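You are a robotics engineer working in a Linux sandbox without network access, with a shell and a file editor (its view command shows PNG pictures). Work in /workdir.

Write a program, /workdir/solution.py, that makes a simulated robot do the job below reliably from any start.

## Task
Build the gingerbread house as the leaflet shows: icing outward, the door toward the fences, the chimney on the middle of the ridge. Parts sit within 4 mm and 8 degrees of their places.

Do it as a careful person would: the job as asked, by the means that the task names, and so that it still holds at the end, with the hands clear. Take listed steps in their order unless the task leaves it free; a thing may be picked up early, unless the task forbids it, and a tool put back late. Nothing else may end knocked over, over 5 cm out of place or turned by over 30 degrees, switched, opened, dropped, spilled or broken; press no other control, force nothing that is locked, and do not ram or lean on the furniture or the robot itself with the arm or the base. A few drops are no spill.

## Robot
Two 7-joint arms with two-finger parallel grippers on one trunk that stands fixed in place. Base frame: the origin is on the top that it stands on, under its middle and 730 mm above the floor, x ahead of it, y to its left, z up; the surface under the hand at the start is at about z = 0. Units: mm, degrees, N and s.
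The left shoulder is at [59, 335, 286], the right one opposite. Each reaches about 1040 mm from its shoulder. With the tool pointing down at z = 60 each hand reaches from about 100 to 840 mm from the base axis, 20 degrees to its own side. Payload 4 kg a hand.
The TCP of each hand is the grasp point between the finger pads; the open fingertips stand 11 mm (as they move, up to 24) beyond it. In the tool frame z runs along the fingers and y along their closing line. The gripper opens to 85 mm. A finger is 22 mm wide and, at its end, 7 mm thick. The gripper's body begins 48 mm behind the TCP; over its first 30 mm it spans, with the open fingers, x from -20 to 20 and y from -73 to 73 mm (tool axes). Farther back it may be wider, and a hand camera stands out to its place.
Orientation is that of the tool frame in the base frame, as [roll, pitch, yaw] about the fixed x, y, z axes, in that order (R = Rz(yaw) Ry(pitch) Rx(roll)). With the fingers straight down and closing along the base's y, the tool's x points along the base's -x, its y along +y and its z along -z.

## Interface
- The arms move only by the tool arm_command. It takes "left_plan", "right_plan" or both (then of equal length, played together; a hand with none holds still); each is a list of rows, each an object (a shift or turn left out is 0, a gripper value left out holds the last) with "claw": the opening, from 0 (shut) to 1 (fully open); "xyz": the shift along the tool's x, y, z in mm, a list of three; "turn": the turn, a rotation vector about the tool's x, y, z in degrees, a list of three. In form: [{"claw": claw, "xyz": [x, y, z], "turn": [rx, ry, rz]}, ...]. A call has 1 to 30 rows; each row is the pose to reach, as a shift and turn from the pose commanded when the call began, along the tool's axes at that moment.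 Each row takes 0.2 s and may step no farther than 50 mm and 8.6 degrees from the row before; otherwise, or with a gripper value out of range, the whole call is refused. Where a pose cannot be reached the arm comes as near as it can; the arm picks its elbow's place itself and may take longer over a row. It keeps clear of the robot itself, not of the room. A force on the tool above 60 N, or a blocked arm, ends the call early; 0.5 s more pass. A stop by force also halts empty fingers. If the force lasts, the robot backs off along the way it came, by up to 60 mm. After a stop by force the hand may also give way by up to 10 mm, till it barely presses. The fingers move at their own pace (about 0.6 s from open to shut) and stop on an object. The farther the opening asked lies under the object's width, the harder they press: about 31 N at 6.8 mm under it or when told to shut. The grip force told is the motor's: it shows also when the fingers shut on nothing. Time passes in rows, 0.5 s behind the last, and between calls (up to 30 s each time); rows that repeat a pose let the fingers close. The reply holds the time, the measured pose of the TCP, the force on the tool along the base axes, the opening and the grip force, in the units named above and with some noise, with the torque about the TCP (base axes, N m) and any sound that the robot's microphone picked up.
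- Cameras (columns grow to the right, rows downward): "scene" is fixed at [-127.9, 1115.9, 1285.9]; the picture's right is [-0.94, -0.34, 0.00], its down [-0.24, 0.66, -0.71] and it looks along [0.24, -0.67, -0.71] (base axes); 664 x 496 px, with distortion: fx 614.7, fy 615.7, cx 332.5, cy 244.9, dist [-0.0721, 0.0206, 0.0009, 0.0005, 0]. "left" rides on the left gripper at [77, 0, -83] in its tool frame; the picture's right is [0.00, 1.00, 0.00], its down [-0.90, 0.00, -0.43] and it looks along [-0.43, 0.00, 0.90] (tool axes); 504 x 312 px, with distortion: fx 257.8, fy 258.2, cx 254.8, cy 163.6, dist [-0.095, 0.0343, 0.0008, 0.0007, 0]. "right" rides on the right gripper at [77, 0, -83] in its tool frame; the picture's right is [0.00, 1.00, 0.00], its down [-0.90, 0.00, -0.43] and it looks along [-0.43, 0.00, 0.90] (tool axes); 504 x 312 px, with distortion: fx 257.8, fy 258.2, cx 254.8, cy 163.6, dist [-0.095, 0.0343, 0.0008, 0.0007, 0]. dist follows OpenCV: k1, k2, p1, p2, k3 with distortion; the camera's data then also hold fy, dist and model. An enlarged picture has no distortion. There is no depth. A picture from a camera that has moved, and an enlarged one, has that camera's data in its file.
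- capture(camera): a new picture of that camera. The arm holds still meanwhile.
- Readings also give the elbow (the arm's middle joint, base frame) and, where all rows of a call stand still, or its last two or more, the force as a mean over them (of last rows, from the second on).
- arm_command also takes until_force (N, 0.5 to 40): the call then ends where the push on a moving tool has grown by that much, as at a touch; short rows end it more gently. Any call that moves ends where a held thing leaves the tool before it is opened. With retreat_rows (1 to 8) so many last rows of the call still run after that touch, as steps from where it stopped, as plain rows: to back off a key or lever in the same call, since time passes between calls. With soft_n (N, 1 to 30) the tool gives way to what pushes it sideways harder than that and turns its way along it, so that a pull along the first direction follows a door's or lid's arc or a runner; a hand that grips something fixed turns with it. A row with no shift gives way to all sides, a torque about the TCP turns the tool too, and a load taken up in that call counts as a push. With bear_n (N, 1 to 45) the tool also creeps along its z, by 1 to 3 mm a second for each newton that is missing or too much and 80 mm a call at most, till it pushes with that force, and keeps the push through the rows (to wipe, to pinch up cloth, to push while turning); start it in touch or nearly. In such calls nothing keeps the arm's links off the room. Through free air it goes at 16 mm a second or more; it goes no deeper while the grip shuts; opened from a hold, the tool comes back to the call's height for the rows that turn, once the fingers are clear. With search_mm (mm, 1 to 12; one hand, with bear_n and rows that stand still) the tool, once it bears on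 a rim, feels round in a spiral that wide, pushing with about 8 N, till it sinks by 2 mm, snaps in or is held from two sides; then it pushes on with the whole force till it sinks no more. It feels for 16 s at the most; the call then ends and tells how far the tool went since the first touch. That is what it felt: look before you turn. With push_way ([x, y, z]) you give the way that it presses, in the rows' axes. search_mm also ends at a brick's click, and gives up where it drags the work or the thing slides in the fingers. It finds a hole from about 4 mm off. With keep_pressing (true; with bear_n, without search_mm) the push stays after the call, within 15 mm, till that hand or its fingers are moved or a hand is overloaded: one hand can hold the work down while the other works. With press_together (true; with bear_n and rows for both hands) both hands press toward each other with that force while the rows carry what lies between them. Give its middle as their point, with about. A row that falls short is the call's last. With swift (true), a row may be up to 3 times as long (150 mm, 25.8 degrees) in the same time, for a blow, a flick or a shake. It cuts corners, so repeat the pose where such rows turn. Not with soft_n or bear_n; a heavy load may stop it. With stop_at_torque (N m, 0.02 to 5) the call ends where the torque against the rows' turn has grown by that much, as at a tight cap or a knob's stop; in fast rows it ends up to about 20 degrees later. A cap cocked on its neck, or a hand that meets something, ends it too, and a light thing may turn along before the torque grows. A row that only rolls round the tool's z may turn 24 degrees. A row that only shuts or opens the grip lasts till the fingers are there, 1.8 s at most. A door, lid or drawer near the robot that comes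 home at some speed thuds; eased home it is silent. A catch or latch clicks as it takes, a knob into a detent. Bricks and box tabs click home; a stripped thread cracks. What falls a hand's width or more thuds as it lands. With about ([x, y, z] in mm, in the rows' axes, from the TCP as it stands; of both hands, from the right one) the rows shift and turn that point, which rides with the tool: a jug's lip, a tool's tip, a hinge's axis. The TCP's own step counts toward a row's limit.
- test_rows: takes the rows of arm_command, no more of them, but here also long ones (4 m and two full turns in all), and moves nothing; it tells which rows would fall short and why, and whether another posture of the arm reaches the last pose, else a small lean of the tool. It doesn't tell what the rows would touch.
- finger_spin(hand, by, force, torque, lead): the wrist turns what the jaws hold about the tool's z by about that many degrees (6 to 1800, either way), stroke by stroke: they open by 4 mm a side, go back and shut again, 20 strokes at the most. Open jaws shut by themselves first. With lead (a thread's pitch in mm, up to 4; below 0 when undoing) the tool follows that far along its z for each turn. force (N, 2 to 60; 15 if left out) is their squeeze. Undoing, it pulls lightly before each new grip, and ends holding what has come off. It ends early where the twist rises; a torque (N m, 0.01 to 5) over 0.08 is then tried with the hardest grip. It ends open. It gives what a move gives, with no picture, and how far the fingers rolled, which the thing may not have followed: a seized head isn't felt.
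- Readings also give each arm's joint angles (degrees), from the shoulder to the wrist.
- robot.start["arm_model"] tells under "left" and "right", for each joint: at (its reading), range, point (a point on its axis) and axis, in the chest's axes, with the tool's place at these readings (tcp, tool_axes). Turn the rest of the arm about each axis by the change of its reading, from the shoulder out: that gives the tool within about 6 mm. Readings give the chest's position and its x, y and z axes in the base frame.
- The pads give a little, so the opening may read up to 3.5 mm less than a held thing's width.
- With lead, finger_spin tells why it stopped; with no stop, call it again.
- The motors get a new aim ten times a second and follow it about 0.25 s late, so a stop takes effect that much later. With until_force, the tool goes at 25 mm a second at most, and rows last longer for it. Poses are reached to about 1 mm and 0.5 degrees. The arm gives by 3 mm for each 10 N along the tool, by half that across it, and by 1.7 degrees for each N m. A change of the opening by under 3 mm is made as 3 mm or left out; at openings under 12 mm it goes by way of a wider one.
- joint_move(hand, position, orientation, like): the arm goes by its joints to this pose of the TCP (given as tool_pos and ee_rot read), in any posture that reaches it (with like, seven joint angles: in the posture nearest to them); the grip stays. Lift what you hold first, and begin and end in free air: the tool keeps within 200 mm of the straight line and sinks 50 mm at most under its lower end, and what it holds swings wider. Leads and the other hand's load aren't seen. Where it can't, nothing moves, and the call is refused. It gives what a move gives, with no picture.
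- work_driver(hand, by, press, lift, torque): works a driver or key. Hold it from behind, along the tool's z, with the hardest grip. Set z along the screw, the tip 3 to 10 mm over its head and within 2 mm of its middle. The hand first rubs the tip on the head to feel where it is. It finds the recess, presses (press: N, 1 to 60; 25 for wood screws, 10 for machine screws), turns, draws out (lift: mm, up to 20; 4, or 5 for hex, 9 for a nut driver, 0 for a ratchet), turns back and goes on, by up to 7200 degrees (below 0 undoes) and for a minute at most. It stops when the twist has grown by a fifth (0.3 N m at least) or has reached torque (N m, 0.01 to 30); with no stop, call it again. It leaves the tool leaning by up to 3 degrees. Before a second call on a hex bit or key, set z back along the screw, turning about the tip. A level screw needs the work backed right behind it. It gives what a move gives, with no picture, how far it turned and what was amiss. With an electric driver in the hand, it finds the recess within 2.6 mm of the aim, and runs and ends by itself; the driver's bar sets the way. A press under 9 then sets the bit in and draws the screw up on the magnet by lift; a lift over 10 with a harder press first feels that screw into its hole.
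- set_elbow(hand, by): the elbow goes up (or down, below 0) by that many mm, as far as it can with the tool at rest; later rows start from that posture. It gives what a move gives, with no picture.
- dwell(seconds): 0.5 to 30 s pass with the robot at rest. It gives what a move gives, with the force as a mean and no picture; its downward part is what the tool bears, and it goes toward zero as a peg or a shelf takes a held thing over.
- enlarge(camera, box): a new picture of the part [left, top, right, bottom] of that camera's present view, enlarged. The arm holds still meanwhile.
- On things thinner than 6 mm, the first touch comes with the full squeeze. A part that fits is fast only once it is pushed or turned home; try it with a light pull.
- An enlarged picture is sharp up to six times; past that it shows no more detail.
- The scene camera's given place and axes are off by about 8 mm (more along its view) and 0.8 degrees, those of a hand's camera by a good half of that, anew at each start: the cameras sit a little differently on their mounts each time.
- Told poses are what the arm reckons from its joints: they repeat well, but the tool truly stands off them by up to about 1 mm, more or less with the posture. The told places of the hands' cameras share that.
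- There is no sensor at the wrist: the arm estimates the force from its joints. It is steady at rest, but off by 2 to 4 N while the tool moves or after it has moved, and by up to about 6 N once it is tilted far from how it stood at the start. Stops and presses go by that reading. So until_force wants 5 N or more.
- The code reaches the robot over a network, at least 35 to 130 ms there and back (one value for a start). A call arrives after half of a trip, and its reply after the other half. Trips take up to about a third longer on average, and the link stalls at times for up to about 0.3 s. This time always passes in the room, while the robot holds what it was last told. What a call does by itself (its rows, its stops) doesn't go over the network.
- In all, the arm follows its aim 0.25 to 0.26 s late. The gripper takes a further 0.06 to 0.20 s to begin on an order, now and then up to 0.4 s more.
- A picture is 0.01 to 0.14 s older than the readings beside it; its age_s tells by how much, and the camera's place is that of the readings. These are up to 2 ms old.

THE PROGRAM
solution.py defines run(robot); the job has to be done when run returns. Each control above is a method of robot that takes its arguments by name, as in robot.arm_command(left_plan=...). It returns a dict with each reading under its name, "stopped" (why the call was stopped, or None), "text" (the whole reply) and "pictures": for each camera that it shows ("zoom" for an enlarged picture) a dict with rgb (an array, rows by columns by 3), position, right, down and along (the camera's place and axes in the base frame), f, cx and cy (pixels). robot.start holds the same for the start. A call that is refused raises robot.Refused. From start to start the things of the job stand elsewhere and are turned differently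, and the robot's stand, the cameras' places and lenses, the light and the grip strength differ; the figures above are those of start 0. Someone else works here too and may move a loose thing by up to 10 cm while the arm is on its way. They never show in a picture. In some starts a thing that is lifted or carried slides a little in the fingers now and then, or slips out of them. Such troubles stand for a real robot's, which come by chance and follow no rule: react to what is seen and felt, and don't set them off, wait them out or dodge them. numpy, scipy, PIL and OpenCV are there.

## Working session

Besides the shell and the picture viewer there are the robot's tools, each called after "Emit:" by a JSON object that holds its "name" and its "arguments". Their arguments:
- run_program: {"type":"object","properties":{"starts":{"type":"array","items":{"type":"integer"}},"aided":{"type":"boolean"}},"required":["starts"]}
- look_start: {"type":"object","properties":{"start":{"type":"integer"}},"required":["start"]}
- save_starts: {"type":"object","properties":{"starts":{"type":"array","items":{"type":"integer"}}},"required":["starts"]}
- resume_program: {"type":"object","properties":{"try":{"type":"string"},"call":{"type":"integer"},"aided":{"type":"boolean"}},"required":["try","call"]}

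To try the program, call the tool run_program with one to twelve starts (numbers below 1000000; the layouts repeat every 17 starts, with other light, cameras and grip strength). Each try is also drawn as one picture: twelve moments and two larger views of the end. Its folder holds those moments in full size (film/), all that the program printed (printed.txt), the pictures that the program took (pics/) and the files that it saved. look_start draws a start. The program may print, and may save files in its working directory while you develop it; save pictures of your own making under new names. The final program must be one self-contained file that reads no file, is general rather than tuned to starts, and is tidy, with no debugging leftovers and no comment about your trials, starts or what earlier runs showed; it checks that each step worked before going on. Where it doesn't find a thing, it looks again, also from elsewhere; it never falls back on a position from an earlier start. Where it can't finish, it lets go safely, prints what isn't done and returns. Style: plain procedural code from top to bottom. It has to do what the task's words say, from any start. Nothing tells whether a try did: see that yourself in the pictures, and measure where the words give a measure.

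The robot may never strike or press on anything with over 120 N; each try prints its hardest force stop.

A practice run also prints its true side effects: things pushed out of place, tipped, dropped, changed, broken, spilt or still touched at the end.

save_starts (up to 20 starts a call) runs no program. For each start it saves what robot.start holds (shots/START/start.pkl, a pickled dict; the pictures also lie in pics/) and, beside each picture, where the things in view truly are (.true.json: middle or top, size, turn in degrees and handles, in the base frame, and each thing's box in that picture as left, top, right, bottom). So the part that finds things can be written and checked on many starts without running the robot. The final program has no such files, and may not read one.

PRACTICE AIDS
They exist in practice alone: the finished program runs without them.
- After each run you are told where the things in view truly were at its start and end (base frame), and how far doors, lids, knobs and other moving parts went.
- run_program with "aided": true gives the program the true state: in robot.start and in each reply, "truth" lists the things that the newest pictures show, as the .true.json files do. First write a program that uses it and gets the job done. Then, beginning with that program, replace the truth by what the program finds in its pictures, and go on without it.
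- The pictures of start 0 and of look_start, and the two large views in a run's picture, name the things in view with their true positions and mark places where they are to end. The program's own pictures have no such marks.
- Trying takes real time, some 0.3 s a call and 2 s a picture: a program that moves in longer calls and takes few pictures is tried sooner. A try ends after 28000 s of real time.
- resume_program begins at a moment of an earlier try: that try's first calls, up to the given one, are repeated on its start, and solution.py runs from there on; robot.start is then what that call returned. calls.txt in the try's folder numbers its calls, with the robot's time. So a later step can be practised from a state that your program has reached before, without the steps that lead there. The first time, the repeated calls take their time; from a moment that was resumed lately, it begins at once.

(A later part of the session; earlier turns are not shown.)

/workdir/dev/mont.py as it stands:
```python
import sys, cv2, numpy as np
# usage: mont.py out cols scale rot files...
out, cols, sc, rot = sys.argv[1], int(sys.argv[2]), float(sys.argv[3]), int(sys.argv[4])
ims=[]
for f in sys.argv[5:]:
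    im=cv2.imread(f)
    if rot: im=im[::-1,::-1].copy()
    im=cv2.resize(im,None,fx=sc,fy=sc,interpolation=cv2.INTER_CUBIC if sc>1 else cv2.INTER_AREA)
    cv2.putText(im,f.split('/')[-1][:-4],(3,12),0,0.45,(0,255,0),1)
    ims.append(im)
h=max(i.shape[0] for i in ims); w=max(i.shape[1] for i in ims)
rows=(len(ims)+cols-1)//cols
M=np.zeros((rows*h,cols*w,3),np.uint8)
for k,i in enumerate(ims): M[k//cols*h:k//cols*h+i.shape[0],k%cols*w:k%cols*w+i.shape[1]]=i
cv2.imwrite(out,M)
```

View /tmp/a.png

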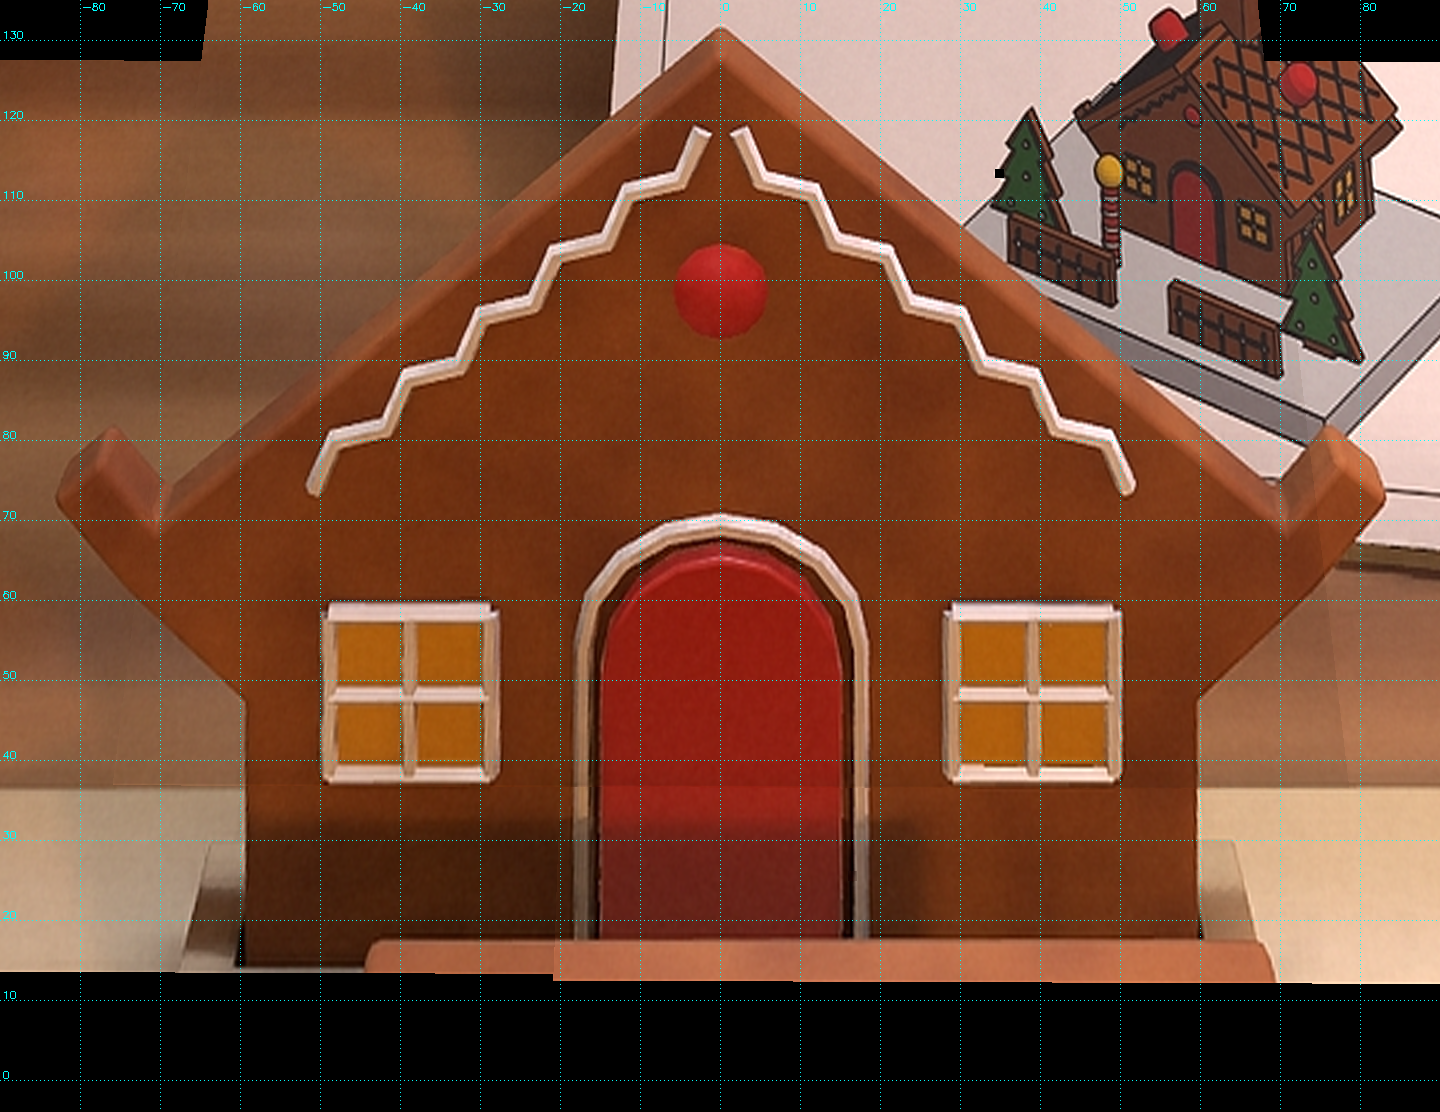

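View /tmp/b.png

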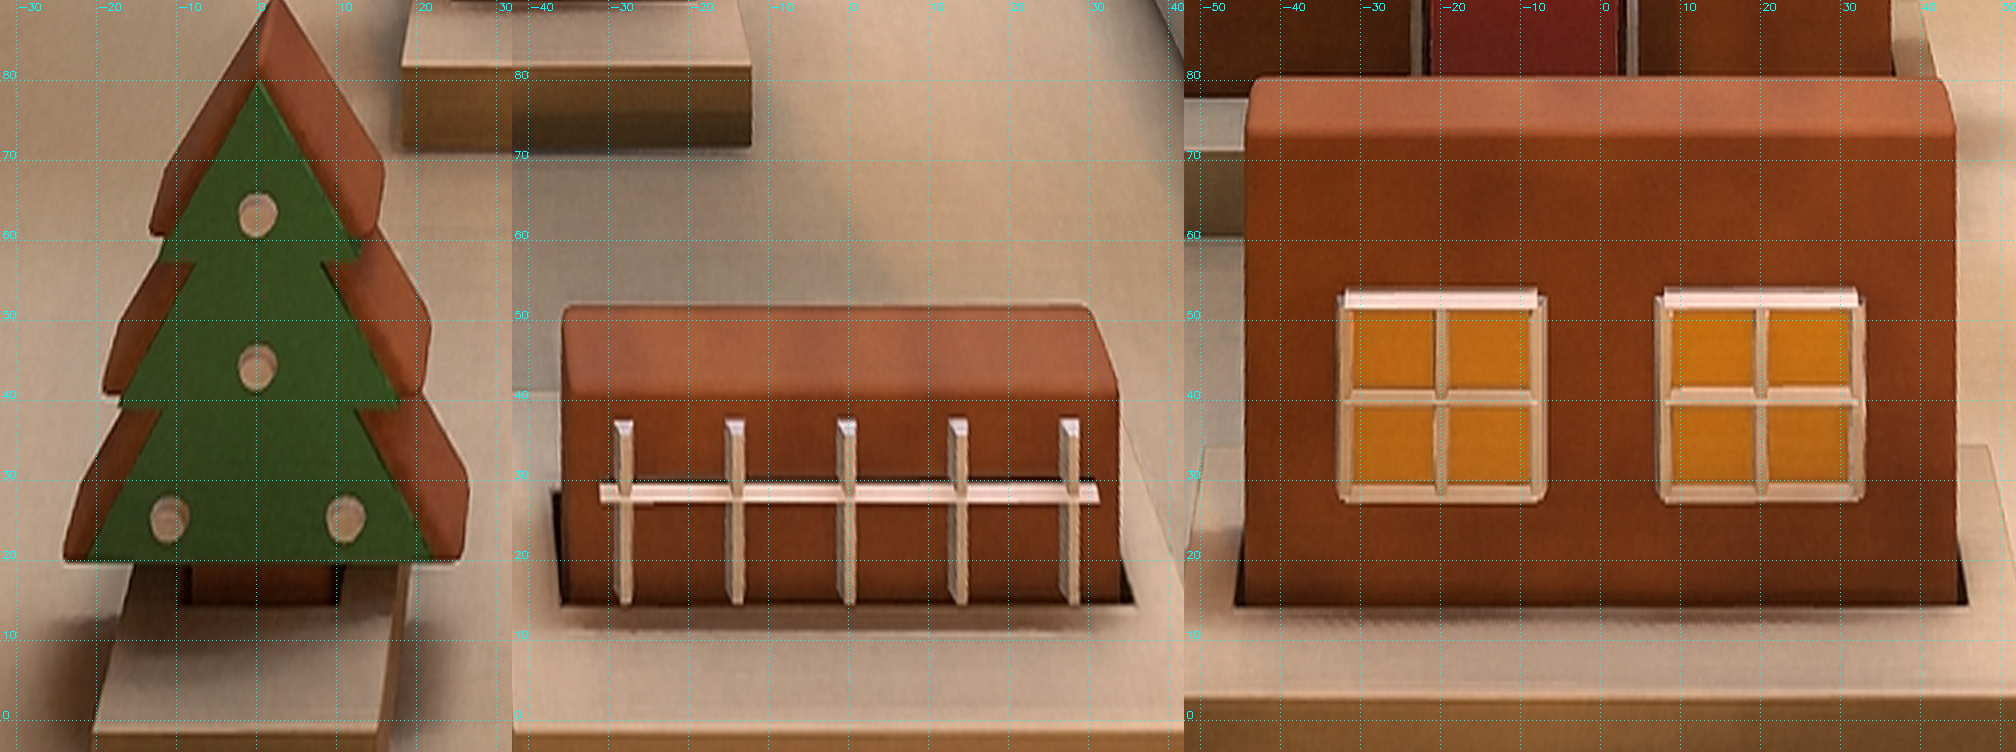

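```bash
cd /workdir; cat > dev/mo.py <<'EOF'
import numpy as np, cv2, pickle
from scipy.spatial.transform import Rotation as Rot

S = {}
SH = {'left': np.array([59., 335, 286]), 'right': np.array([59., -335, 286])}

def keep(r):
    S['r'] = r
    return r

def rz(a): return Rot.from_euler('z', a, degrees=True).as_matrix()
def ry(a): return Rot.from_euler('y', a, degrees=True).as_matrix()
def rx(a): return Rot.from_euler('x', a, degrees=True).as_matrix()
def unit(v): return v / np.linalg.norm(v)

def pose(hand):
    r = S['r']
    return np.array(r[hand + '_tool_pos'], float), Rot.from_euler('xyz', r[hand + '_ee_rot'], degrees=True).as_matrix()

def down(yaw=0.0, tilt=0.0):
    return rz(yaw) @ ry(-tilt) @ np.diag([-1., 1, -1])

def twist(hand, p, R):
    w = p - 310 * R[:, 2] - SH[hand]
    d = np.clip(np.linalg.norm(w), 120, 734)
    u = unit(w); up = unit(np.array([0, 0, 1.]) - u * u[2])
    al = (421 ** 2 - 314 ** 2 + d * d) / 2 / d
    f = u * (d - al) - up * np.sqrt(max(421 ** 2 - al ** 2, 0))
    ax = unit(np.cross(f, R[:, 2]))
    return np.degrees(np.arctan2(np.cross(ax, R[:, 1]) @ R[:, 2], ax @ R[:, 1])) % 360

def path(hand, p0, R0, p, R, step=40., turn=7.5):
    w = Rot.from_matrix(R0.T @ R)
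    q = w.as_quat()
    tw = (np.degrees(2 * np.arctan2(q[2], q[3])) + 180) % 360 - 180
    sw = (w * Rot.from_euler('z', -tw, degrees=True)).as_rotvec(degrees=True)
    at = lambda s, tw: (p0 + (p - p0) * s, R0 @ Rot.from_rotvec(sw * s, degrees=True).as_matrix() @ rz(tw * s))
    a = np.unwrap([twist(hand, *at(s, tw)) for s in np.linspace(0, 1, 20)], period=360)
    if abs(tw) > 20: tw -= 360 * np.floor(a[-1] / 360)
    n = max(1, int(np.ceil(max(np.linalg.norm(p - p0) / step, np.hypot(np.linalg.norm(sw), tw) / turn))))
    return [at((i + 1) / n, tw) for i in range(n)]

def play(robot, hand, poses, claw=None, **kw):
    while poses:
        p0, R0 = pose(hand)
        rows = []
        for p, R in poses[:30]:
            w = Rot.from_matrix(R0.T @ R).as_rotvec(degrees=True)
            if np.linalg.norm(w) > 160: break
            rows.append(dict(xyz=list(R0.T @ (p - p0)), turn=list(w)))
            if claw is not None: rows[-1]['claw'] = claw
        poses = poses[len(rows):]
        r = keep(robot.arm_command(**{hand + '_plan': rows}, **kw))
        if r['stopped']:
            print('   stopped', r['stopped'])
            return r
    return r

def go(robot, hand, p, R, claw=None, step=40., settle=0, **kw):
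    p = np.array(p, float)
    return play(robot, hand, path(hand, *pose(hand), p, R, step) + [(p, R)] * settle, claw, **kw)

def err(hand, p, R):
    p0, R0 = pose(hand)
    return np.r_[p0 - p, Rot.from_matrix(R0 @ R.T).as_rotvec(degrees=True)].round(2)

def fine(robot, hand, p, R):
    for i in range(4):
        e = err(hand, p, R)
        print('   err', e)
        if abs(e[:3]).max() < .2 and abs(e[3:]).max() < .12: break
        go(robot, hand, p, R, settle=2)

def claw(robot, hand, c):
    r = keep(robot.arm_command(**{hand + '_plan': [dict(claw=c)] * 4}))
    return r

def state(tag, hand):
    r = S['r']
    print(tag, 't', r['t'], r[hand + '_tool_pos'], r[hand + '_ee_rot'], 'F', r[hand + '_ft_force'], 'T', r[hand + '_torque'], 'open', r[hand + '_opening'], r[hand + '_grasp_force'], 'q', r[hand + '_joint angles'])

def truth(r, name, near=None):
    c = [t for t in r.get('truth', []) if t['name'].endswith(name)]
    if near is not None: c.sort(key=lambda t: np.linalg.norm(np.array(t['centre'])[:2] - near[:2]))
    return c[0] if c else None
EOF
cat > dev/e3.py <<'EOF'
def slot_part(robot, hand, name, src, h, yaw0, dst, yaw1, lift=190):
    print('==', name)
    p = np.array([src[0], src[1], 12 + h]); R = down(yaw0)
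    go(robot, hand, [p[0], p[1], 230], R, claw=.35)
    go(robot, hand, p, R, settle=2); fine(robot, hand, p, R)
    claw(robot, hand, 0); state('grip', hand)
    robot.capture(camera=hand)
    go(robot, hand, p + [0, 0, 24], R, step=8); state('out', hand)
    go(robot, hand, [p[0], p[1], h + lift], R)
    R = down(yaw1)
    go(robot, hand, [dst[0], dst[1], h + lift], R)
    q = np.array([dst[0], dst[1], 34 + h + 4])
    go(robot, hand, q, R, step=30, settle=2); fine(robot, hand, q, R); state('over', hand)
    r = robot.capture(camera=hand); print(truth(r, name, q))
    r = go(robot, hand, q - [0, 0, 24], R, step=3, until_force=6); state('down', hand)
    if pose(hand)[0][2] > q[2] - 10:
        r = keep(robot.arm_command(**{hand + '_plan': [dict()] * 3}, bear_n=8, search_mm=3)); state('search', hand)
        print([l for l in r['text'].split('\n') if not l.startswith(('left_', 'right_', 'chest'))])
    claw(robot, hand, .3); state('open', hand)
    go(robot, hand, [q[0], q[1], 260], R)
    r = robot.capture(camera=hand); print(truth(r, name, q))

def run(robot):
    keep(robot.start)
    B = np.array([332., -30, 34])
    go(robot, 'right', [400, -330, 260], down(-90))
    r = robot.test_rows(left_plan=[dict(xyz=[0, 0, 100]), dict(xyz=[300, 180, 200])]); print(r)
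    slot_part(robot, 'left', 'door gable', [472, 240], 126, 90, B + [-15, 0, 0], 90, 110)
    go(robot, 'left', [400, 250, 260], down(90))
    slot_part(robot, 'right', 'window gable', [472, -300], 126, -270, B + [85, 0, 0], -90, 160)
    go(robot, 'right', [400, -330, 260], down(-90))
    slot_part(robot, 'left', 'wall', [412, 230], 76, 90, B + [35, 56.5, 0], 0, 160)
    go(robot, 'left', [400, 250, 260], down(90))
    slot_part(robot, 'right', 'wall', [412, -290], 76, -90, B + [35, -56.5, 0], 0, 160)
    go(robot, 'right', [400, -330, 260], down(-90))
EOF
cat dev/mo.py dev/e3.py > solution.py
```

```text
(no output)
```

Emit:
{"name": "run_program", "arguments": {"starts": [0], "aided": true}}

```text
start 0: the program ran to its end; ended at 153 s after 93 calls; force stops 0; side effects: none; picture: runs/005_start0/film.png
truly, at the start (base frame, mm): door gable middle [470.0, 240.0, 76.0], turned -90.0 degrees; window gable middle [472.0, -300.0, 76.0], turned -90.0 degrees; gingerbread wall middle [412.0, 230.0, 49.0], turned -90.0 degrees; gingerbread wall middle [412.0, -290.0, 49.0], turned -90.0 degrees; gingerbread fir middle [357.0, 290.0, 53.0], turned -90.0 degrees; gingerbread fir middle [357.0, -350.0, 53.0], turned -90.0 degrees; gingerbread fence middle [357.0, 180.0, 32.0], turned -90.0 degrees; gingerbread fence middle [357.0, -240.0, 32.0], turned -90.0 degrees; gingerbread roof middle [220.0, 216.0, 25.0], turned 135.0 degrees; gingerbread roof middle [220.0, -282.0, 25.0], turned -8.0 degrees; gingerbread chimney middle [181.0, 346.0, 17.0], turned 172.0 degrees; candy lamp middle [267.0, -385.0, 50.0], turned -90.0 degrees; gingerbread leaflet middle [640.0, 44.0, 133.0], turned -97.0 degrees; red t-shirt middle [669.0, -317.0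, 31.0], its own corners (two of the hem, then the upper outer ends) [[646.0, -346.0, 1.0], [654.0, -283.0, 1.0], [645.0, -230.0, 1.0], [707.0, -356.0, 1.0]], the middle of its top edge [681.0, -295.0, 58.0], 20% lying open; slotted base middle [332.0, -30.0, 23.0], turned -90.0 degrees; pastry board middle [357.0, -30.0, 13.0], turned -90.0 degrees
truly, at the end (base frame, mm): door gable middle [316.0, -35.0, 91.0], turned -89.0 degrees; window gable middle [418.0, -29.0, 84.0], turned 90.0 degrees; gingerbread wall middle [367.0, 27.0, 57.0], turned 180.0 degrees; gingerbread wall middle [368.0, -86.0, 57.0], turned 0.0 degrees; gingerbread fir middle [357.0, 290.0, 53.0], turned -90.0 degrees; gingerbread fir middle [357.0, -350.0, 53.0], turned -90.0 degrees; gingerbread fence middle [357.0, 180.0, 32.0], turned -90.0 degrees; gingerbread fence middle [357.0, -240.0, 32.0], turned -90.0 degrees; gingerbread roof middle [220.0, 216.0, 25.0], turned 135.0 degrees; gingerbread roof middle [220.0, -282.0, 25.0], turned -8.0 degrees; gingerbread chimney middle [181.0, 346.0, 17.0], turned 172.0 degrees; candy lamp middle [267.0, -385.0, 50.0], turned -90.0 degrees; red t-shirt middle [669.0, -317.0, 31.0], its own corners (two of the hem, then the upper outer ends) [[646.0, -346.0, 1.0], [654.0, -283.0, 1.0], [645.0, -230.0, 1.0], [707.0, -356.0, 1.0]], the middle of its top edge [681.0, -295.0, 58.0], 20% lying open; gingerbread leaflet middle [640.0, 44.0, 133.0], turned -97.0 degrees; slotted base middle [332.0, -30.0, 23.0], turned -90.0 degrees; pastry board middle [357.0, -30.0, 13.0], turned -90.0 degrees
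 0.2 -0. ]
over t 112.6 [366.7, 26.5, 114.1] [-180.0, 0.5, -180.0] F [1.0, 0.0, 0.3] T [0.01, 0.2, -0.06] open 6.0 29.1 q [20.0, 35.8, -36.8, 104.9, 28.5, 48.5, 109.0]
{'name': 'gingerbread wall', 'centre': [367.0, 26.0, 75.0], 'size': [90.0, 7.0, 73.0], 'yaw': 180.0, 'tilt': 1, 'foot_top_z': [38.0, 112.0]}
   stopped stopped in row 9 (left hand): the force on the tool changed by as much as was asked; the commanded pose now lies on the row's line, as far along as the tool got
down t 115.1 [367.4, 26.7, 95.6] [-179.9, -0.1, -180.0] F [-0.7, -0.4, 2.4] T [0.28, 0.15, -0.02] open 6.0 29.3 q [20.4, 37.9, -35.8, 105.7, 29.7, 46.1, 108.3]
open t 116.7 [367.4, 26.7, 95.6] [-179.9, -0.1, -180.0] F [-0.3, -0.9, 0.1] T [0.23, -0.03, 0.01] open 26.0 0.1 q [20.4, 37.9, -35.8, 105.7, 29.7, 46.1, 108.3]
{'name': 'gingerbread wall', 'centre': [367.0, 27.0, 57.0], 'size': [90.0, 7.0, 73.0], 'yaw': 180.0, 'tilt': 0, 'foot_top_z': [20.0, 93.0]}
== wall
   err [ 0.6 -1.2  0.2 -0.1 -0.3 -0.3]
   err [-0.9 -0.7  0.2 -0.1 -0.3  0.2]
   err [ 0.3 -0.3  0.   0.2  0.4  0.2]
   err [-0.1  0.8  0.4 -0.3  0.2 -0.3]
grip t 131.4 [412.0, -290.5, 87.1] [179.8, -0.1, 90.0] F [1.1, 1.0, -0.8] T [0.07, 0.02, -0.07] open 6.4 29.9 q [-23.7, 33.3, -41.3, 120.6, 35.4, 38.5, 48.4]
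out t 132.9 [412.3, -289.8, 112.4] [179.8, -0.1, 90.1] F [1.9, 0.7, -1.9] T [0.18, 0.14, 0.0] open 6.4 30.0 q [-26.2, 30.6, -44.5, 119.0, 31.7, 42.5, 51.6]
   err [-0.2 -0.7  0.   0.1  0.2 -0.1]
   err [ 0.3 -0.2  0.2  0.1  0.2 -0.1]
   err [ 0.1  0.7  0.1 -0.2 -0.4 -0.1]
   err [-0.3 -0.2 -0.3  0.1  0.2 -0.1]
over t 143.9 [367.1, -86.7, 114.0] [-179.6, -0.1, -179.6] F [3.0, 0.9, -1.8] T [0.25, 0.32, 0.13] open 6.4 30.2 q [-1.9, 43.8, -63.2, 111.3, 47.8, 56.9, 95.9]
{'name': 'gingerbread wall', 'centre': [368.0, -87.0, 75.0], 'size': [90.0, 7.0, 73.0], 'yaw': 0.0, 'tilt': 0, 'foot_top_z': [39.0, 112.0]}
   stopped stopped in row 9 (right hand): the force on the tool changed by as much as was asked; the commanded pose now lies on the row's line, as far along as the tool got
down t 146.4 [366.8, -86.3, 95.0] [-180.0, -0.1, -180.0] F [2.7, 0.9, 0.6] T [-0.18, 0.22, 0.26] open 6.4 30.0 q [-0.8, 45.3, -61.0, 112.6, 50.2, 54.0, 93.8]
open t 147.9 [366.7, -86.3, 95.0] [179.9, 0.4, 180.0] F [4.4, 0.8, -0.1] T [-0.11, 0.41, 0.14] open 26.0 0.0 q [-0.7, 44.9, -60.9, 113.1, 50.6, 53.4, 93.3]
{'name': 'gingerbread wall', 'centre': [368.0, -86.0, 57.0], 'size': [90.0, 7.0, 73.0], 'yaw': 0.0, 'tilt': 0, 'foot_top_z': [20.0, 93.0]}
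```

```bash
cd /workdir; head -62 runs/005_start0/printed.txt | cut -c1-700 | sed 's/; the commanded pose now.*//; s/ q \[.*//'; P=runs/005_start0/pics; python3 dev/mont.py /tmp/a.png 3 1 1 $(ls $P/*.png | tail -12)
```

```text
{'stopped': None, 'text': 'left hand would fall short: row 2 (row 2: joint 4 at its end (1 is at the shoulder); short by 128.0 mm and 0.0 degrees; no clear posture reaches the last pose from here)', 'left hand would fall short': 'row 2 (row 2: joint 4 at its end (1 is at the shoulder); short by 128.0 mm and 0.0 degrees; no clear posture reaches the last pose from here)', 'truth': [{'name': 'door gable', 'centre': [470.0, 240.0, 76.0], 'size': [169.0, 10.0, 128.0], 'yaw': -90.0, 'tilt': 0, 'foot_top_z': [12.0, 140.0]}, {'name': 'window gable', 'centre': [472.0, -300.0, 76.0], 'size': [169.0, 7.0, 128.0], 'yaw': -90.0, 'tilt': 0, 'foot_top_z': [12.0, 140.0]}, {'name': 'gingerbread wall', 'cent
== door gable
   err [-0.5 -1.2  0.2  0.1 -0.1 -0.1]
   err [ 0.6  0.4  0.2  0.1 -0.1 -0.1]
   err [-0.4  0.5  0.1 -0.5  0.2  0.4]
   err [-0.1 -0.7  0.   0.1 -0.1 -0.1]
grip t 13.9 [472.5, 240.6, 138.2] [-179.9, 0.1, -90.1] F [-0.7, 0.1, 0.0] T [-0.04, -0.1, -0.09] open 5.2 28.3
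out t 15.1 [472.0, 239.5, 162.0] [179.8, -0.1, -90.1] F [-0.8, 1.1, -1.0] T [-0.2, 0.05, -0.21] open 5.2 28.4
   err [ 0.1  0.8  0.7  0.1 -0.  -0.2]
   err [ 0.4 -0.3 -0.2  0.1  0.   0.3]
   err [ 0.2 -0.5  0.3 -0.1 -0.1  0. ]
   err [-0.1  0.4 -0.1 -0.1 -0.1  0. ]
over t 26.0 [316.9, -29.5, 163.9] [-179.9, -0.1, -90.0] F [-0.2, 0.0, 0.5] T [-0.06, -0.09, -0.03] open 5.2 28.5
{'name': 'door gable', 'centre': [316.0, -31.0, 102.0], 'size': [169.0, 10.0, 128.0], 'yaw': -90.0, 'tilt': 0, 'foot_top_z': [37.0, 166.0]}
   stopped stopped in row 4 (left hand): the force on the tool changed by as much as was asked
down t 27.6 [317.9, -30.6, 159.3] [179.9, -0.4, -90.1] F [-0.3, 0.9, 1.7] T [-0.14, 0.15, -0.08] open 5.2 28.4
search t 44.7 [319.3, -28.4, 152.1] [179.4, 0.0, -88.9] F [-3.3, 5.2, 10.8] T [-0.33, 0.12, -0.12] open 5.2 28.6
['t: 44.7', "left joints allow a turn about the tool's z of: [200.0, -270.0]", 'the left tool went since the first touch: [1.9, 2.1, -7.3]']
open t 47.4 [318.7, -28.0, 150.7] [179.8, 0.3, -88.4] F [-0.5, 0.0, 0.9] T [0.05, -0.01, -0.02] open 26.0 0.0
{'name': 'door gable', 'centre': [316.0, -35.0, 91.0], 'size': [169.0, 10.0, 128.0], 'yaw': -89.0, 'tilt': 8, 'foot_top_z': [17.0, 166.0]}
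== window gable
   err [-0.7 -0.2 -0.5 -0.1  0.  -0.1]
   err [ 0.2  0.1  0.6 -0.1  0.  -0.1]
   err [ 0.2  0.1 -0.6 -0.1 -0.   0.4]
   err [ 0.4 -0.1  0.5 -0.1  0.  -0.1]
grip t 65.8 [471.3, -300.3, 137.3] [179.9, 0.2, -90.1] F [2.4, 2.4, 1.4] T [-0.03, 0.25, 0.2] open 5.2 28.3
out t 67.3 [472.3, -300.5, 162.3] [179.9, 0.2, -90.1] F [3.4, 1.7, 0.0] T [0.03, 0.33, -0.04] open 5.2 28.3
   err [ 0.3 -0.3  0.  -0.1  0.  -0. ]
   err [ 0.3 -0.3  0.1 -0.1  0.  -0. ]
   err [-0.1  0.5  0.   0.4  0.2 -0.5]
   err [ 0.2 -0.4 -0.3 -0.1  0.  -0. ]
over t 81.5 [416.8, -29.6, 164.6] [-180.0, 0.1, 90.0] F [2.5, 1.5, -1.9] T [-0.09, 0.35, 0.01] open 5.2 28.5
{'name': 'window gable', 'centre': [417.0, -28.0, 104.0], 'size': [169.0, 7.0, 128.0], 'yaw': 90.0, 'tilt': 0, 'foot_top_z': [39.0, 168.0]}
   stopped stopped in row 9 (right hand): the force on the tool changed by as much as was asked
down t 84.0 [417.5, -30.0, 145.2] [-180.0, 0.2, 90.0] F [2.4, 0.5, 0.2] T [-0.16, 0.24, 0.18] open 5.2 28.8
open t 85.7 [417.4, -30.0, 145.3] [179.6, 0.1, 90.0] F [3.3, 1.1, -1.1] T [-0.06, 0.3, 0.14] open 26.0 0.0
{'name': 'window gable', 'centre': [418.0, -29.0, 84.0], 'size': [169.0, 7.0, 128.0], 'yaw': 90.0, 'tilt': 0, 'foot_top_z': [20.0, 148.0]}
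== wall
   err [-0.2  0.5  0.   0.1 -0.1 -0.2]
   err [-0.2  0.5  0.1  0.1 -0.1 -0.2]
   err [ 0.7 -0.3 -0.1 -0.   0.4  0.3]
   err [-0.1  0.3 -0.1  0.1 -0.1 -0.2]
grip t 100.0 [411.8, 230.1, 87.4] [-179.8, -0.2, -89.9] F [-0.1, 0.3, -0.2] T [-0.07, -0.11, -0.07] open 6.0 29.1
out t 101.5 [412.0, 229.9, 112.6] [-179.8, -0.2, -89.9] F [-0.5, 0.2, -0.3] T [0.14, 0.0, -0.17] open 6.0 29.6
   err [ 0.  -0.3 -0.5 -0.2 -0.   0. ]
   err [ 0.3 -0.4  0.5 -0.2 -0.   0. ]
   err [ 0.2 -0.3  0.4 -0.2 -0.   0. ]
   err [-0.2  0.2 -0.7  0.3  0.2 -0. ]
over t 112.6 [366.7, 26.5, 114.1] [-180.0, 0.5, -180.0] F [1.0, 0.0, 0.3] T [0.01, 0.2, -0.06] open 6.0 29.1
{'name': 'gingerbread wall', 'centre': [367.0, 26.0, 75.0], 'size': [90.0, 7.0, 73.0], 'yaw': 180.0, 'tilt': 1, 'foot_top_z': [38.0, 112.0]}
   stopped stopped in row 9 (left hand): the force on the tool changed by as much as was asked
down t 115.1 [367.4, 26.7, 95.6] [-179.9, -0.1, -180.0] F [-0.7, -0.4, 2.4] T [0.28, 0.15, -0.02] open 6.0 29.3
open t 116.7 [367.4, 26.7, 95.6] [-179.9, -0.1, -180.0] F [-0.3, -0.9, 0.1] T [0.23, -0.03, 0.01] open 26.0 0.1
{'name': 'gingerbread wall', 'centre': [367.0, 27.0, 57.0], 'size': [90.0, 7.0, 73.0], 'yaw': 180.0, 'tilt': 0, 'foot_top_z': [20.0, 93.0]}
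== wall
   err [ 0.6 -1.2  0.2 -0.1 -0.3 -0.3]
   err [-0.9 -0.7  0.2 -0.1 -0.3  0.2]
   err [ 0.3 -0.3  0.   0.2  0.4  0.2]
   err [-0.1  0.8  0.4 -0.3  0.2 -0.3]
grip t 131.4 [412.0, -290.5, 87.1] [179.8, -0.1, 90.0] F [1.1, 1.0, -0.8] T [0.07, 0.02, -0.07] open 6.4 29.9
out t 132.9 [412.3, -289.8, 112.4] [179.8, -0.1, 90.1] F [1.9, 0.7, -1.9] T [0.18, 0.14, 0.0] open 6.4 30.0
   err [-0.2 -0.7  0.   0.1  0.2 -0.1]
```

View /tmp/a.png

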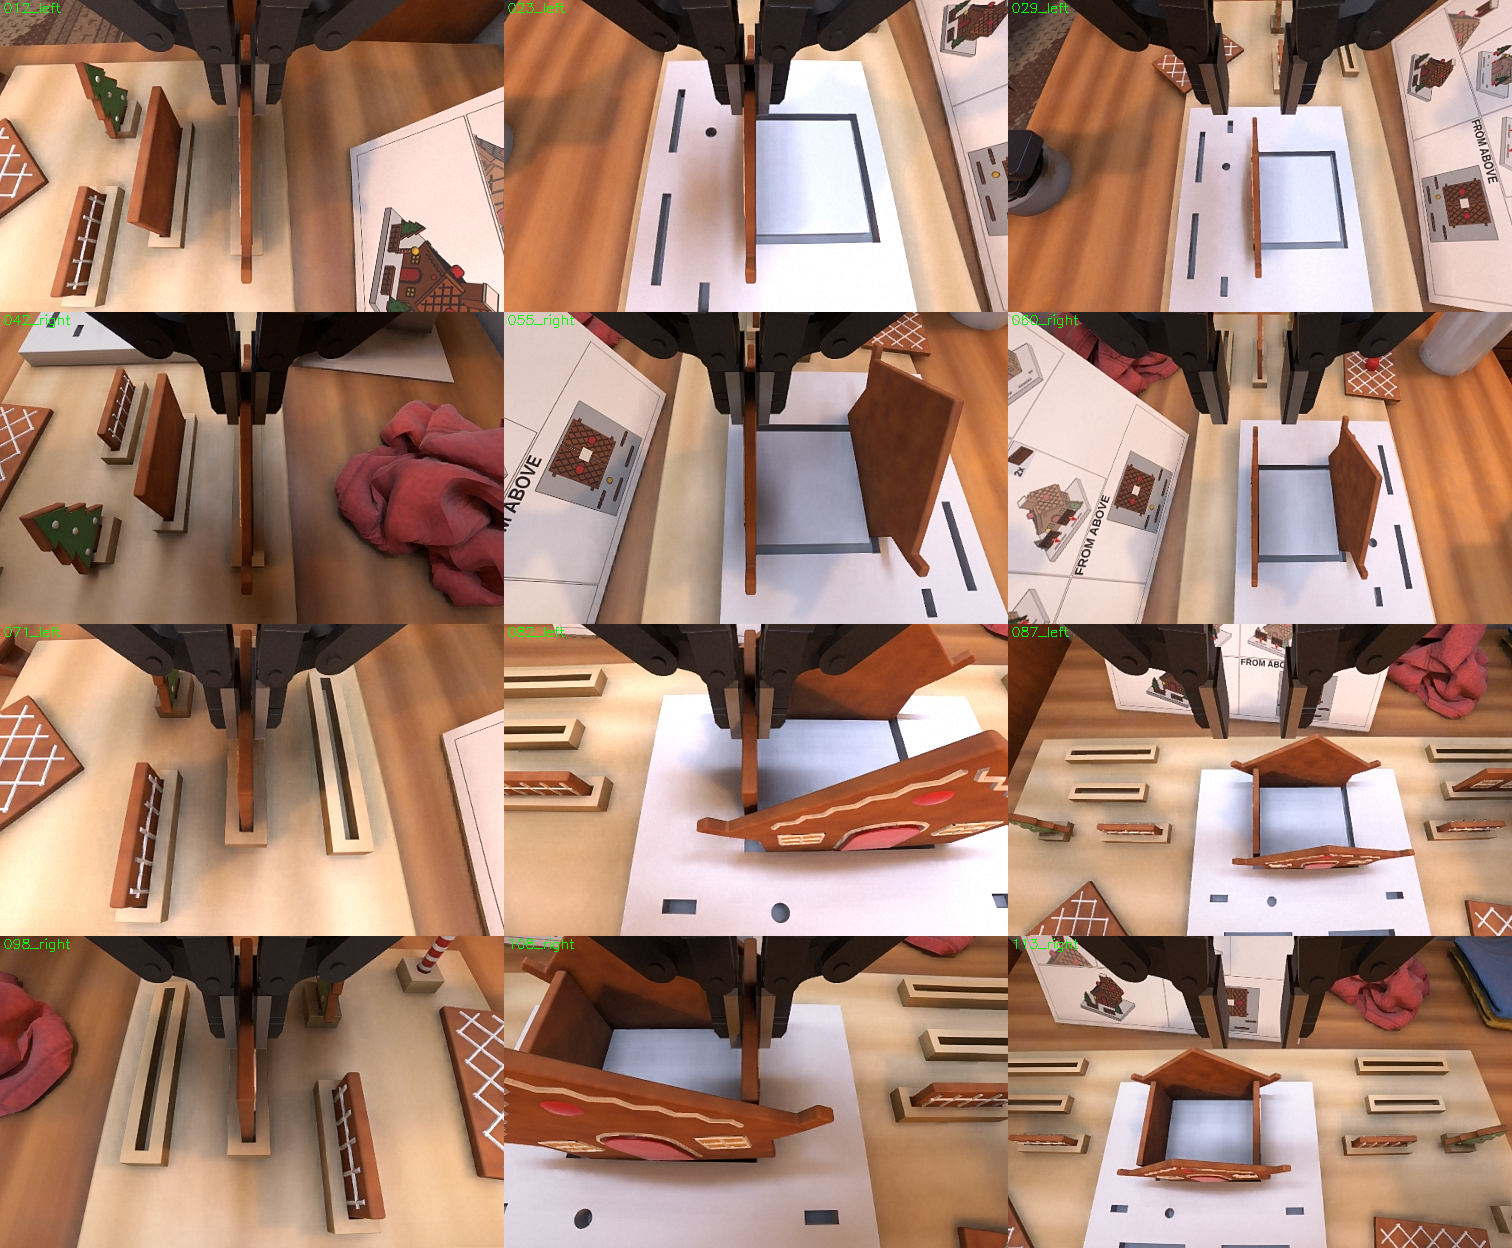

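```bash
cd /workdir; cat > dev/e4.py <<'EOF'
LOG = {}
def tr(robot, hand, name, near, tag, pic=False):
    r = robot.capture(camera=hand) if pic else S['r']
    t = truth(r, name, np.array(near))
    if t is None: print('  ', tag, 'not seen'); return None
    p, R = pose(hand)
    print('  ', tag, 't', S['r']['t'], t['centre'], t['yaw'], t['tilt'], t['foot_top_z'], 'inhand', (R.T @ (np.array(t['centre']) - p)).round(1), 'open', S['r'][hand + '_opening'])
    for t2 in r['truth']:
        k = t2['name'], round(t2['centre'][1] / 2000 + .5)
    return t

def extra(r):
    x = [l for l in r['text'].split('\n') if not l.startswith(('left_', 'right_', 'chest', 't:', 'left joints', 'right joints', 'stopped'))]
    if x: print('   TEXT', x)

_keep = keep
def keep(r):
    extra(r)
    return _keep(r)

def park(robot, hand):
    s = 1 if hand == 'left' else -1
    go(robot, hand, [380, 380 * s, 280], down(90 * s))

def slot_part(robot, hand, name, src, h, yaw0, dst, yaw1, lift=160, op=.35, tilt=0):
    print('==', name, hand)
    t = truth(S['all'], name, np.array(src))
    p = np.array([t['centre'][0] + (1.5 if name == 'door gable' else 0), t['centre'][1], 12 + h]); R = down(yaw0, tilt)
    go(robot, hand, [p[0], p[1], 230], R, claw=op)
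    tr(robot, hand, name, p, 'above', True)
    go(robot, hand, p, R, settle=2)
    claw(robot, hand, 0); tr(robot, hand, name, p, 'grip')
    go(robot, hand, p + [0, 0, 24], R, step=8); tr(robot, hand, name, p, 'out')
    go(robot, hand, [p[0], p[1], h + lift], R); tr(robot, hand, name, p, 'up')
    R = down(yaw1, tilt)
    go(robot, hand, [dst[0], dst[1], h + lift], R); tr(robot, hand, name, dst, 'across')
    q = np.array([dst[0], dst[1], 34 + h + 5])
    go(robot, hand, q, R, step=30, settle=2)
    for k in range(4):
        t = tr(robot, hand, name, q, 'over', k == 0)
        if t is None: break
        d = np.array([dst[0] - t['centre'][0] - (1.5 if name == 'door gable' else 0), dst[1] - t['centre'][1], 0])
        if abs(d).max() > 15: break
        q2 = pose(hand)[0] + d; q2[2] = q[2]
        if abs(d).max() > .6: go(robot, hand, q2, R, settle=1)
        r = go(robot, hand, q2 - [0, 0, 24], R, step=3, until_force=6); tr(robot, hand, name, q, 'down')
        if pose(hand)[0][2] < q[2] - 12: break
        go(robot, hand, q, R, settle=1)
    claw(robot, hand, op if op < .9 else 1)
    go(robot, hand, [q[0], q[1], 260], R)
    tr(robot, hand, name, q, 'END')

def roof(robot, hand, src, B, side):
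    print('== roof', hand)
    t = truth(S['all'], 'roof', np.array(src))
    s = 1 if hand == 'left' else -1
    go(robot, hand, [t['centre'][0] + 30, t['centre'][1], 220], down(60 * s), claw=.55)
    t = tr(robot, hand, 'roof', src, 'above', True)
    if t is None: return
    yaw = (t['yaw'] - 60 * s + 45) % 90 - 45 + 60 * s
    k = round((yaw - t['yaw']) / 90) % 2
    p = np.array(t['centre'], float) + [0, 0, 19]; R = down(yaw)
    go(robot, hand, p + [0, 0, 90], R, settle=1); robot.capture(camera=hand)
    go(robot, hand, p, R, settle=2, step=20)
    claw(robot, hand, 0); tr(robot, hand, 'roof', p, 'grip')
    go(robot, hand, [p[0], p[1], 240], R); tr(robot, hand, 'roof', p, 'up')
    n = np.array([0, .643 * side, .766])
    q = B + [35, 34.6 * side, 85] + n * 31.5
    R = rx(-40 * side) @ down(90 * s if k == 0 else 0)
    go(robot, hand, q + n * 40 + [0, 0, 60], R); tr(robot, hand, 'roof', q, 'across')
    go(robot, hand, q + n * 8, R, settle=1); tr(robot, hand, 'roof', q, 'over', True)
    go(robot, hand, q - n * 6, R, step=2, until_force=5); tr(robot, hand, 'roof', q, 'down'); print('   err', err(hand, q, R))
    claw(robot, hand, .5)
    go(robot, hand, q + n * 80, R); tr(robot, hand, 'roof', q, 'END', True)

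def chimney(robot, hand, B):
    print('== chimney')
    t = truth(S['all'], 'chimney')
    go(robot, hand, [max(t['centre'][0], 300), t['centre'][1], 220], down(120), claw=.7)
    t = tr(robot, hand, 'chimney', t['centre'], 'above', True)
    if t is None or t['tilt'] > 10: return
    yaw = (t['yaw'] - 120 + 45) % 90 - 45 + 120
    k = round((yaw - t['yaw']) / 90) % 2
    p = np.array(t['centre'], float) + [0, 0, 25]; R = down(yaw)
    go(robot, hand, p + [0, 0, 90], R, settle=1); robot.capture(camera=hand)
    go(robot, hand, p, R, settle=2, step=20)
    claw(robot, hand, 0); tr(robot, hand, 'chimney', p, 'grip')
    go(robot, hand, [p[0], p[1], 250], R); tr(robot, hand, 'chimney', p, 'up')
    R = down(90 if k == 0 else 0)
    q = B + [35, 0, 185]
    go(robot, hand, q + [0, 0, 30], R, settle=1); tr(robot, hand, 'chimney', q, 'over', True)
    go(robot, hand, q - [0, 0, 30], R, step=3, until_force=5); tr(robot, hand, 'chimney', q, 'down')
    claw(robot, hand, .7)
    go(robot, hand, q + [0, 0, 80], R); tr(robot, hand, 'chimney', q, 'END', True)

def run(robot):
    keep(robot.start)
    S['all'] = robot.start
    B = np.array(truth(robot.start, 'base')['centre']) + [0, 0, 11]
    if not truth(robot.start, 'lamp'): robot.start['truth'].append(dict(name='lamp', centre=list(B + [-65, -355, 16])))
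    park(robot, 'right')
    slot_part(robot, 'left', 'door gable', [472, 240], 126, 90, B + [-15, 0, 0], 90, 110)
    park(robot, 'left')
    slot_part(robot, 'right', 'window gable', [472, -300], 126, -270, B + [85, 0, 0], -90)
    park(robot, 'right')
    slot_part(robot, 'left', 'wall', [412, 230], 76, 90, B + [35, 56.5, 0], 0)
    park(robot, 'left')
    slot_part(robot, 'right', 'wall', [412, -290], 76, -90, B + [35, -56.5, 0], 0)
    roof(robot, 'right', [220, 250], B, -1)
    park(robot, 'right')
    roof(robot, 'left', [220, -250], B, 1)
    chimney(robot, 'left', B)
    slot_part(robot, 'left', 'fir', [357, 290], 82, 270, B + [-50, 98, 0], 270, 110)
    park(robot, 'left')
    slot_part(robot, 'right', 'fir', [357, -290], 82, -270, B + [-50, -98, 0], -270, 110)
    slot_part(robot, 'right', 'fence', [357, -240], 36, -180, B + [-87, -55, 0], 0, 190, 1)
    park(robot, 'right')
    slot_part(robot, 'left', 'fence', [357, 180], 36, 0, B + [-87, 55, 0], 0, 190, 1)
    park(robot, 'left')
EOF
cat dev/mo.py dev/e4.py > solution.py
```

```text
(no output)
```

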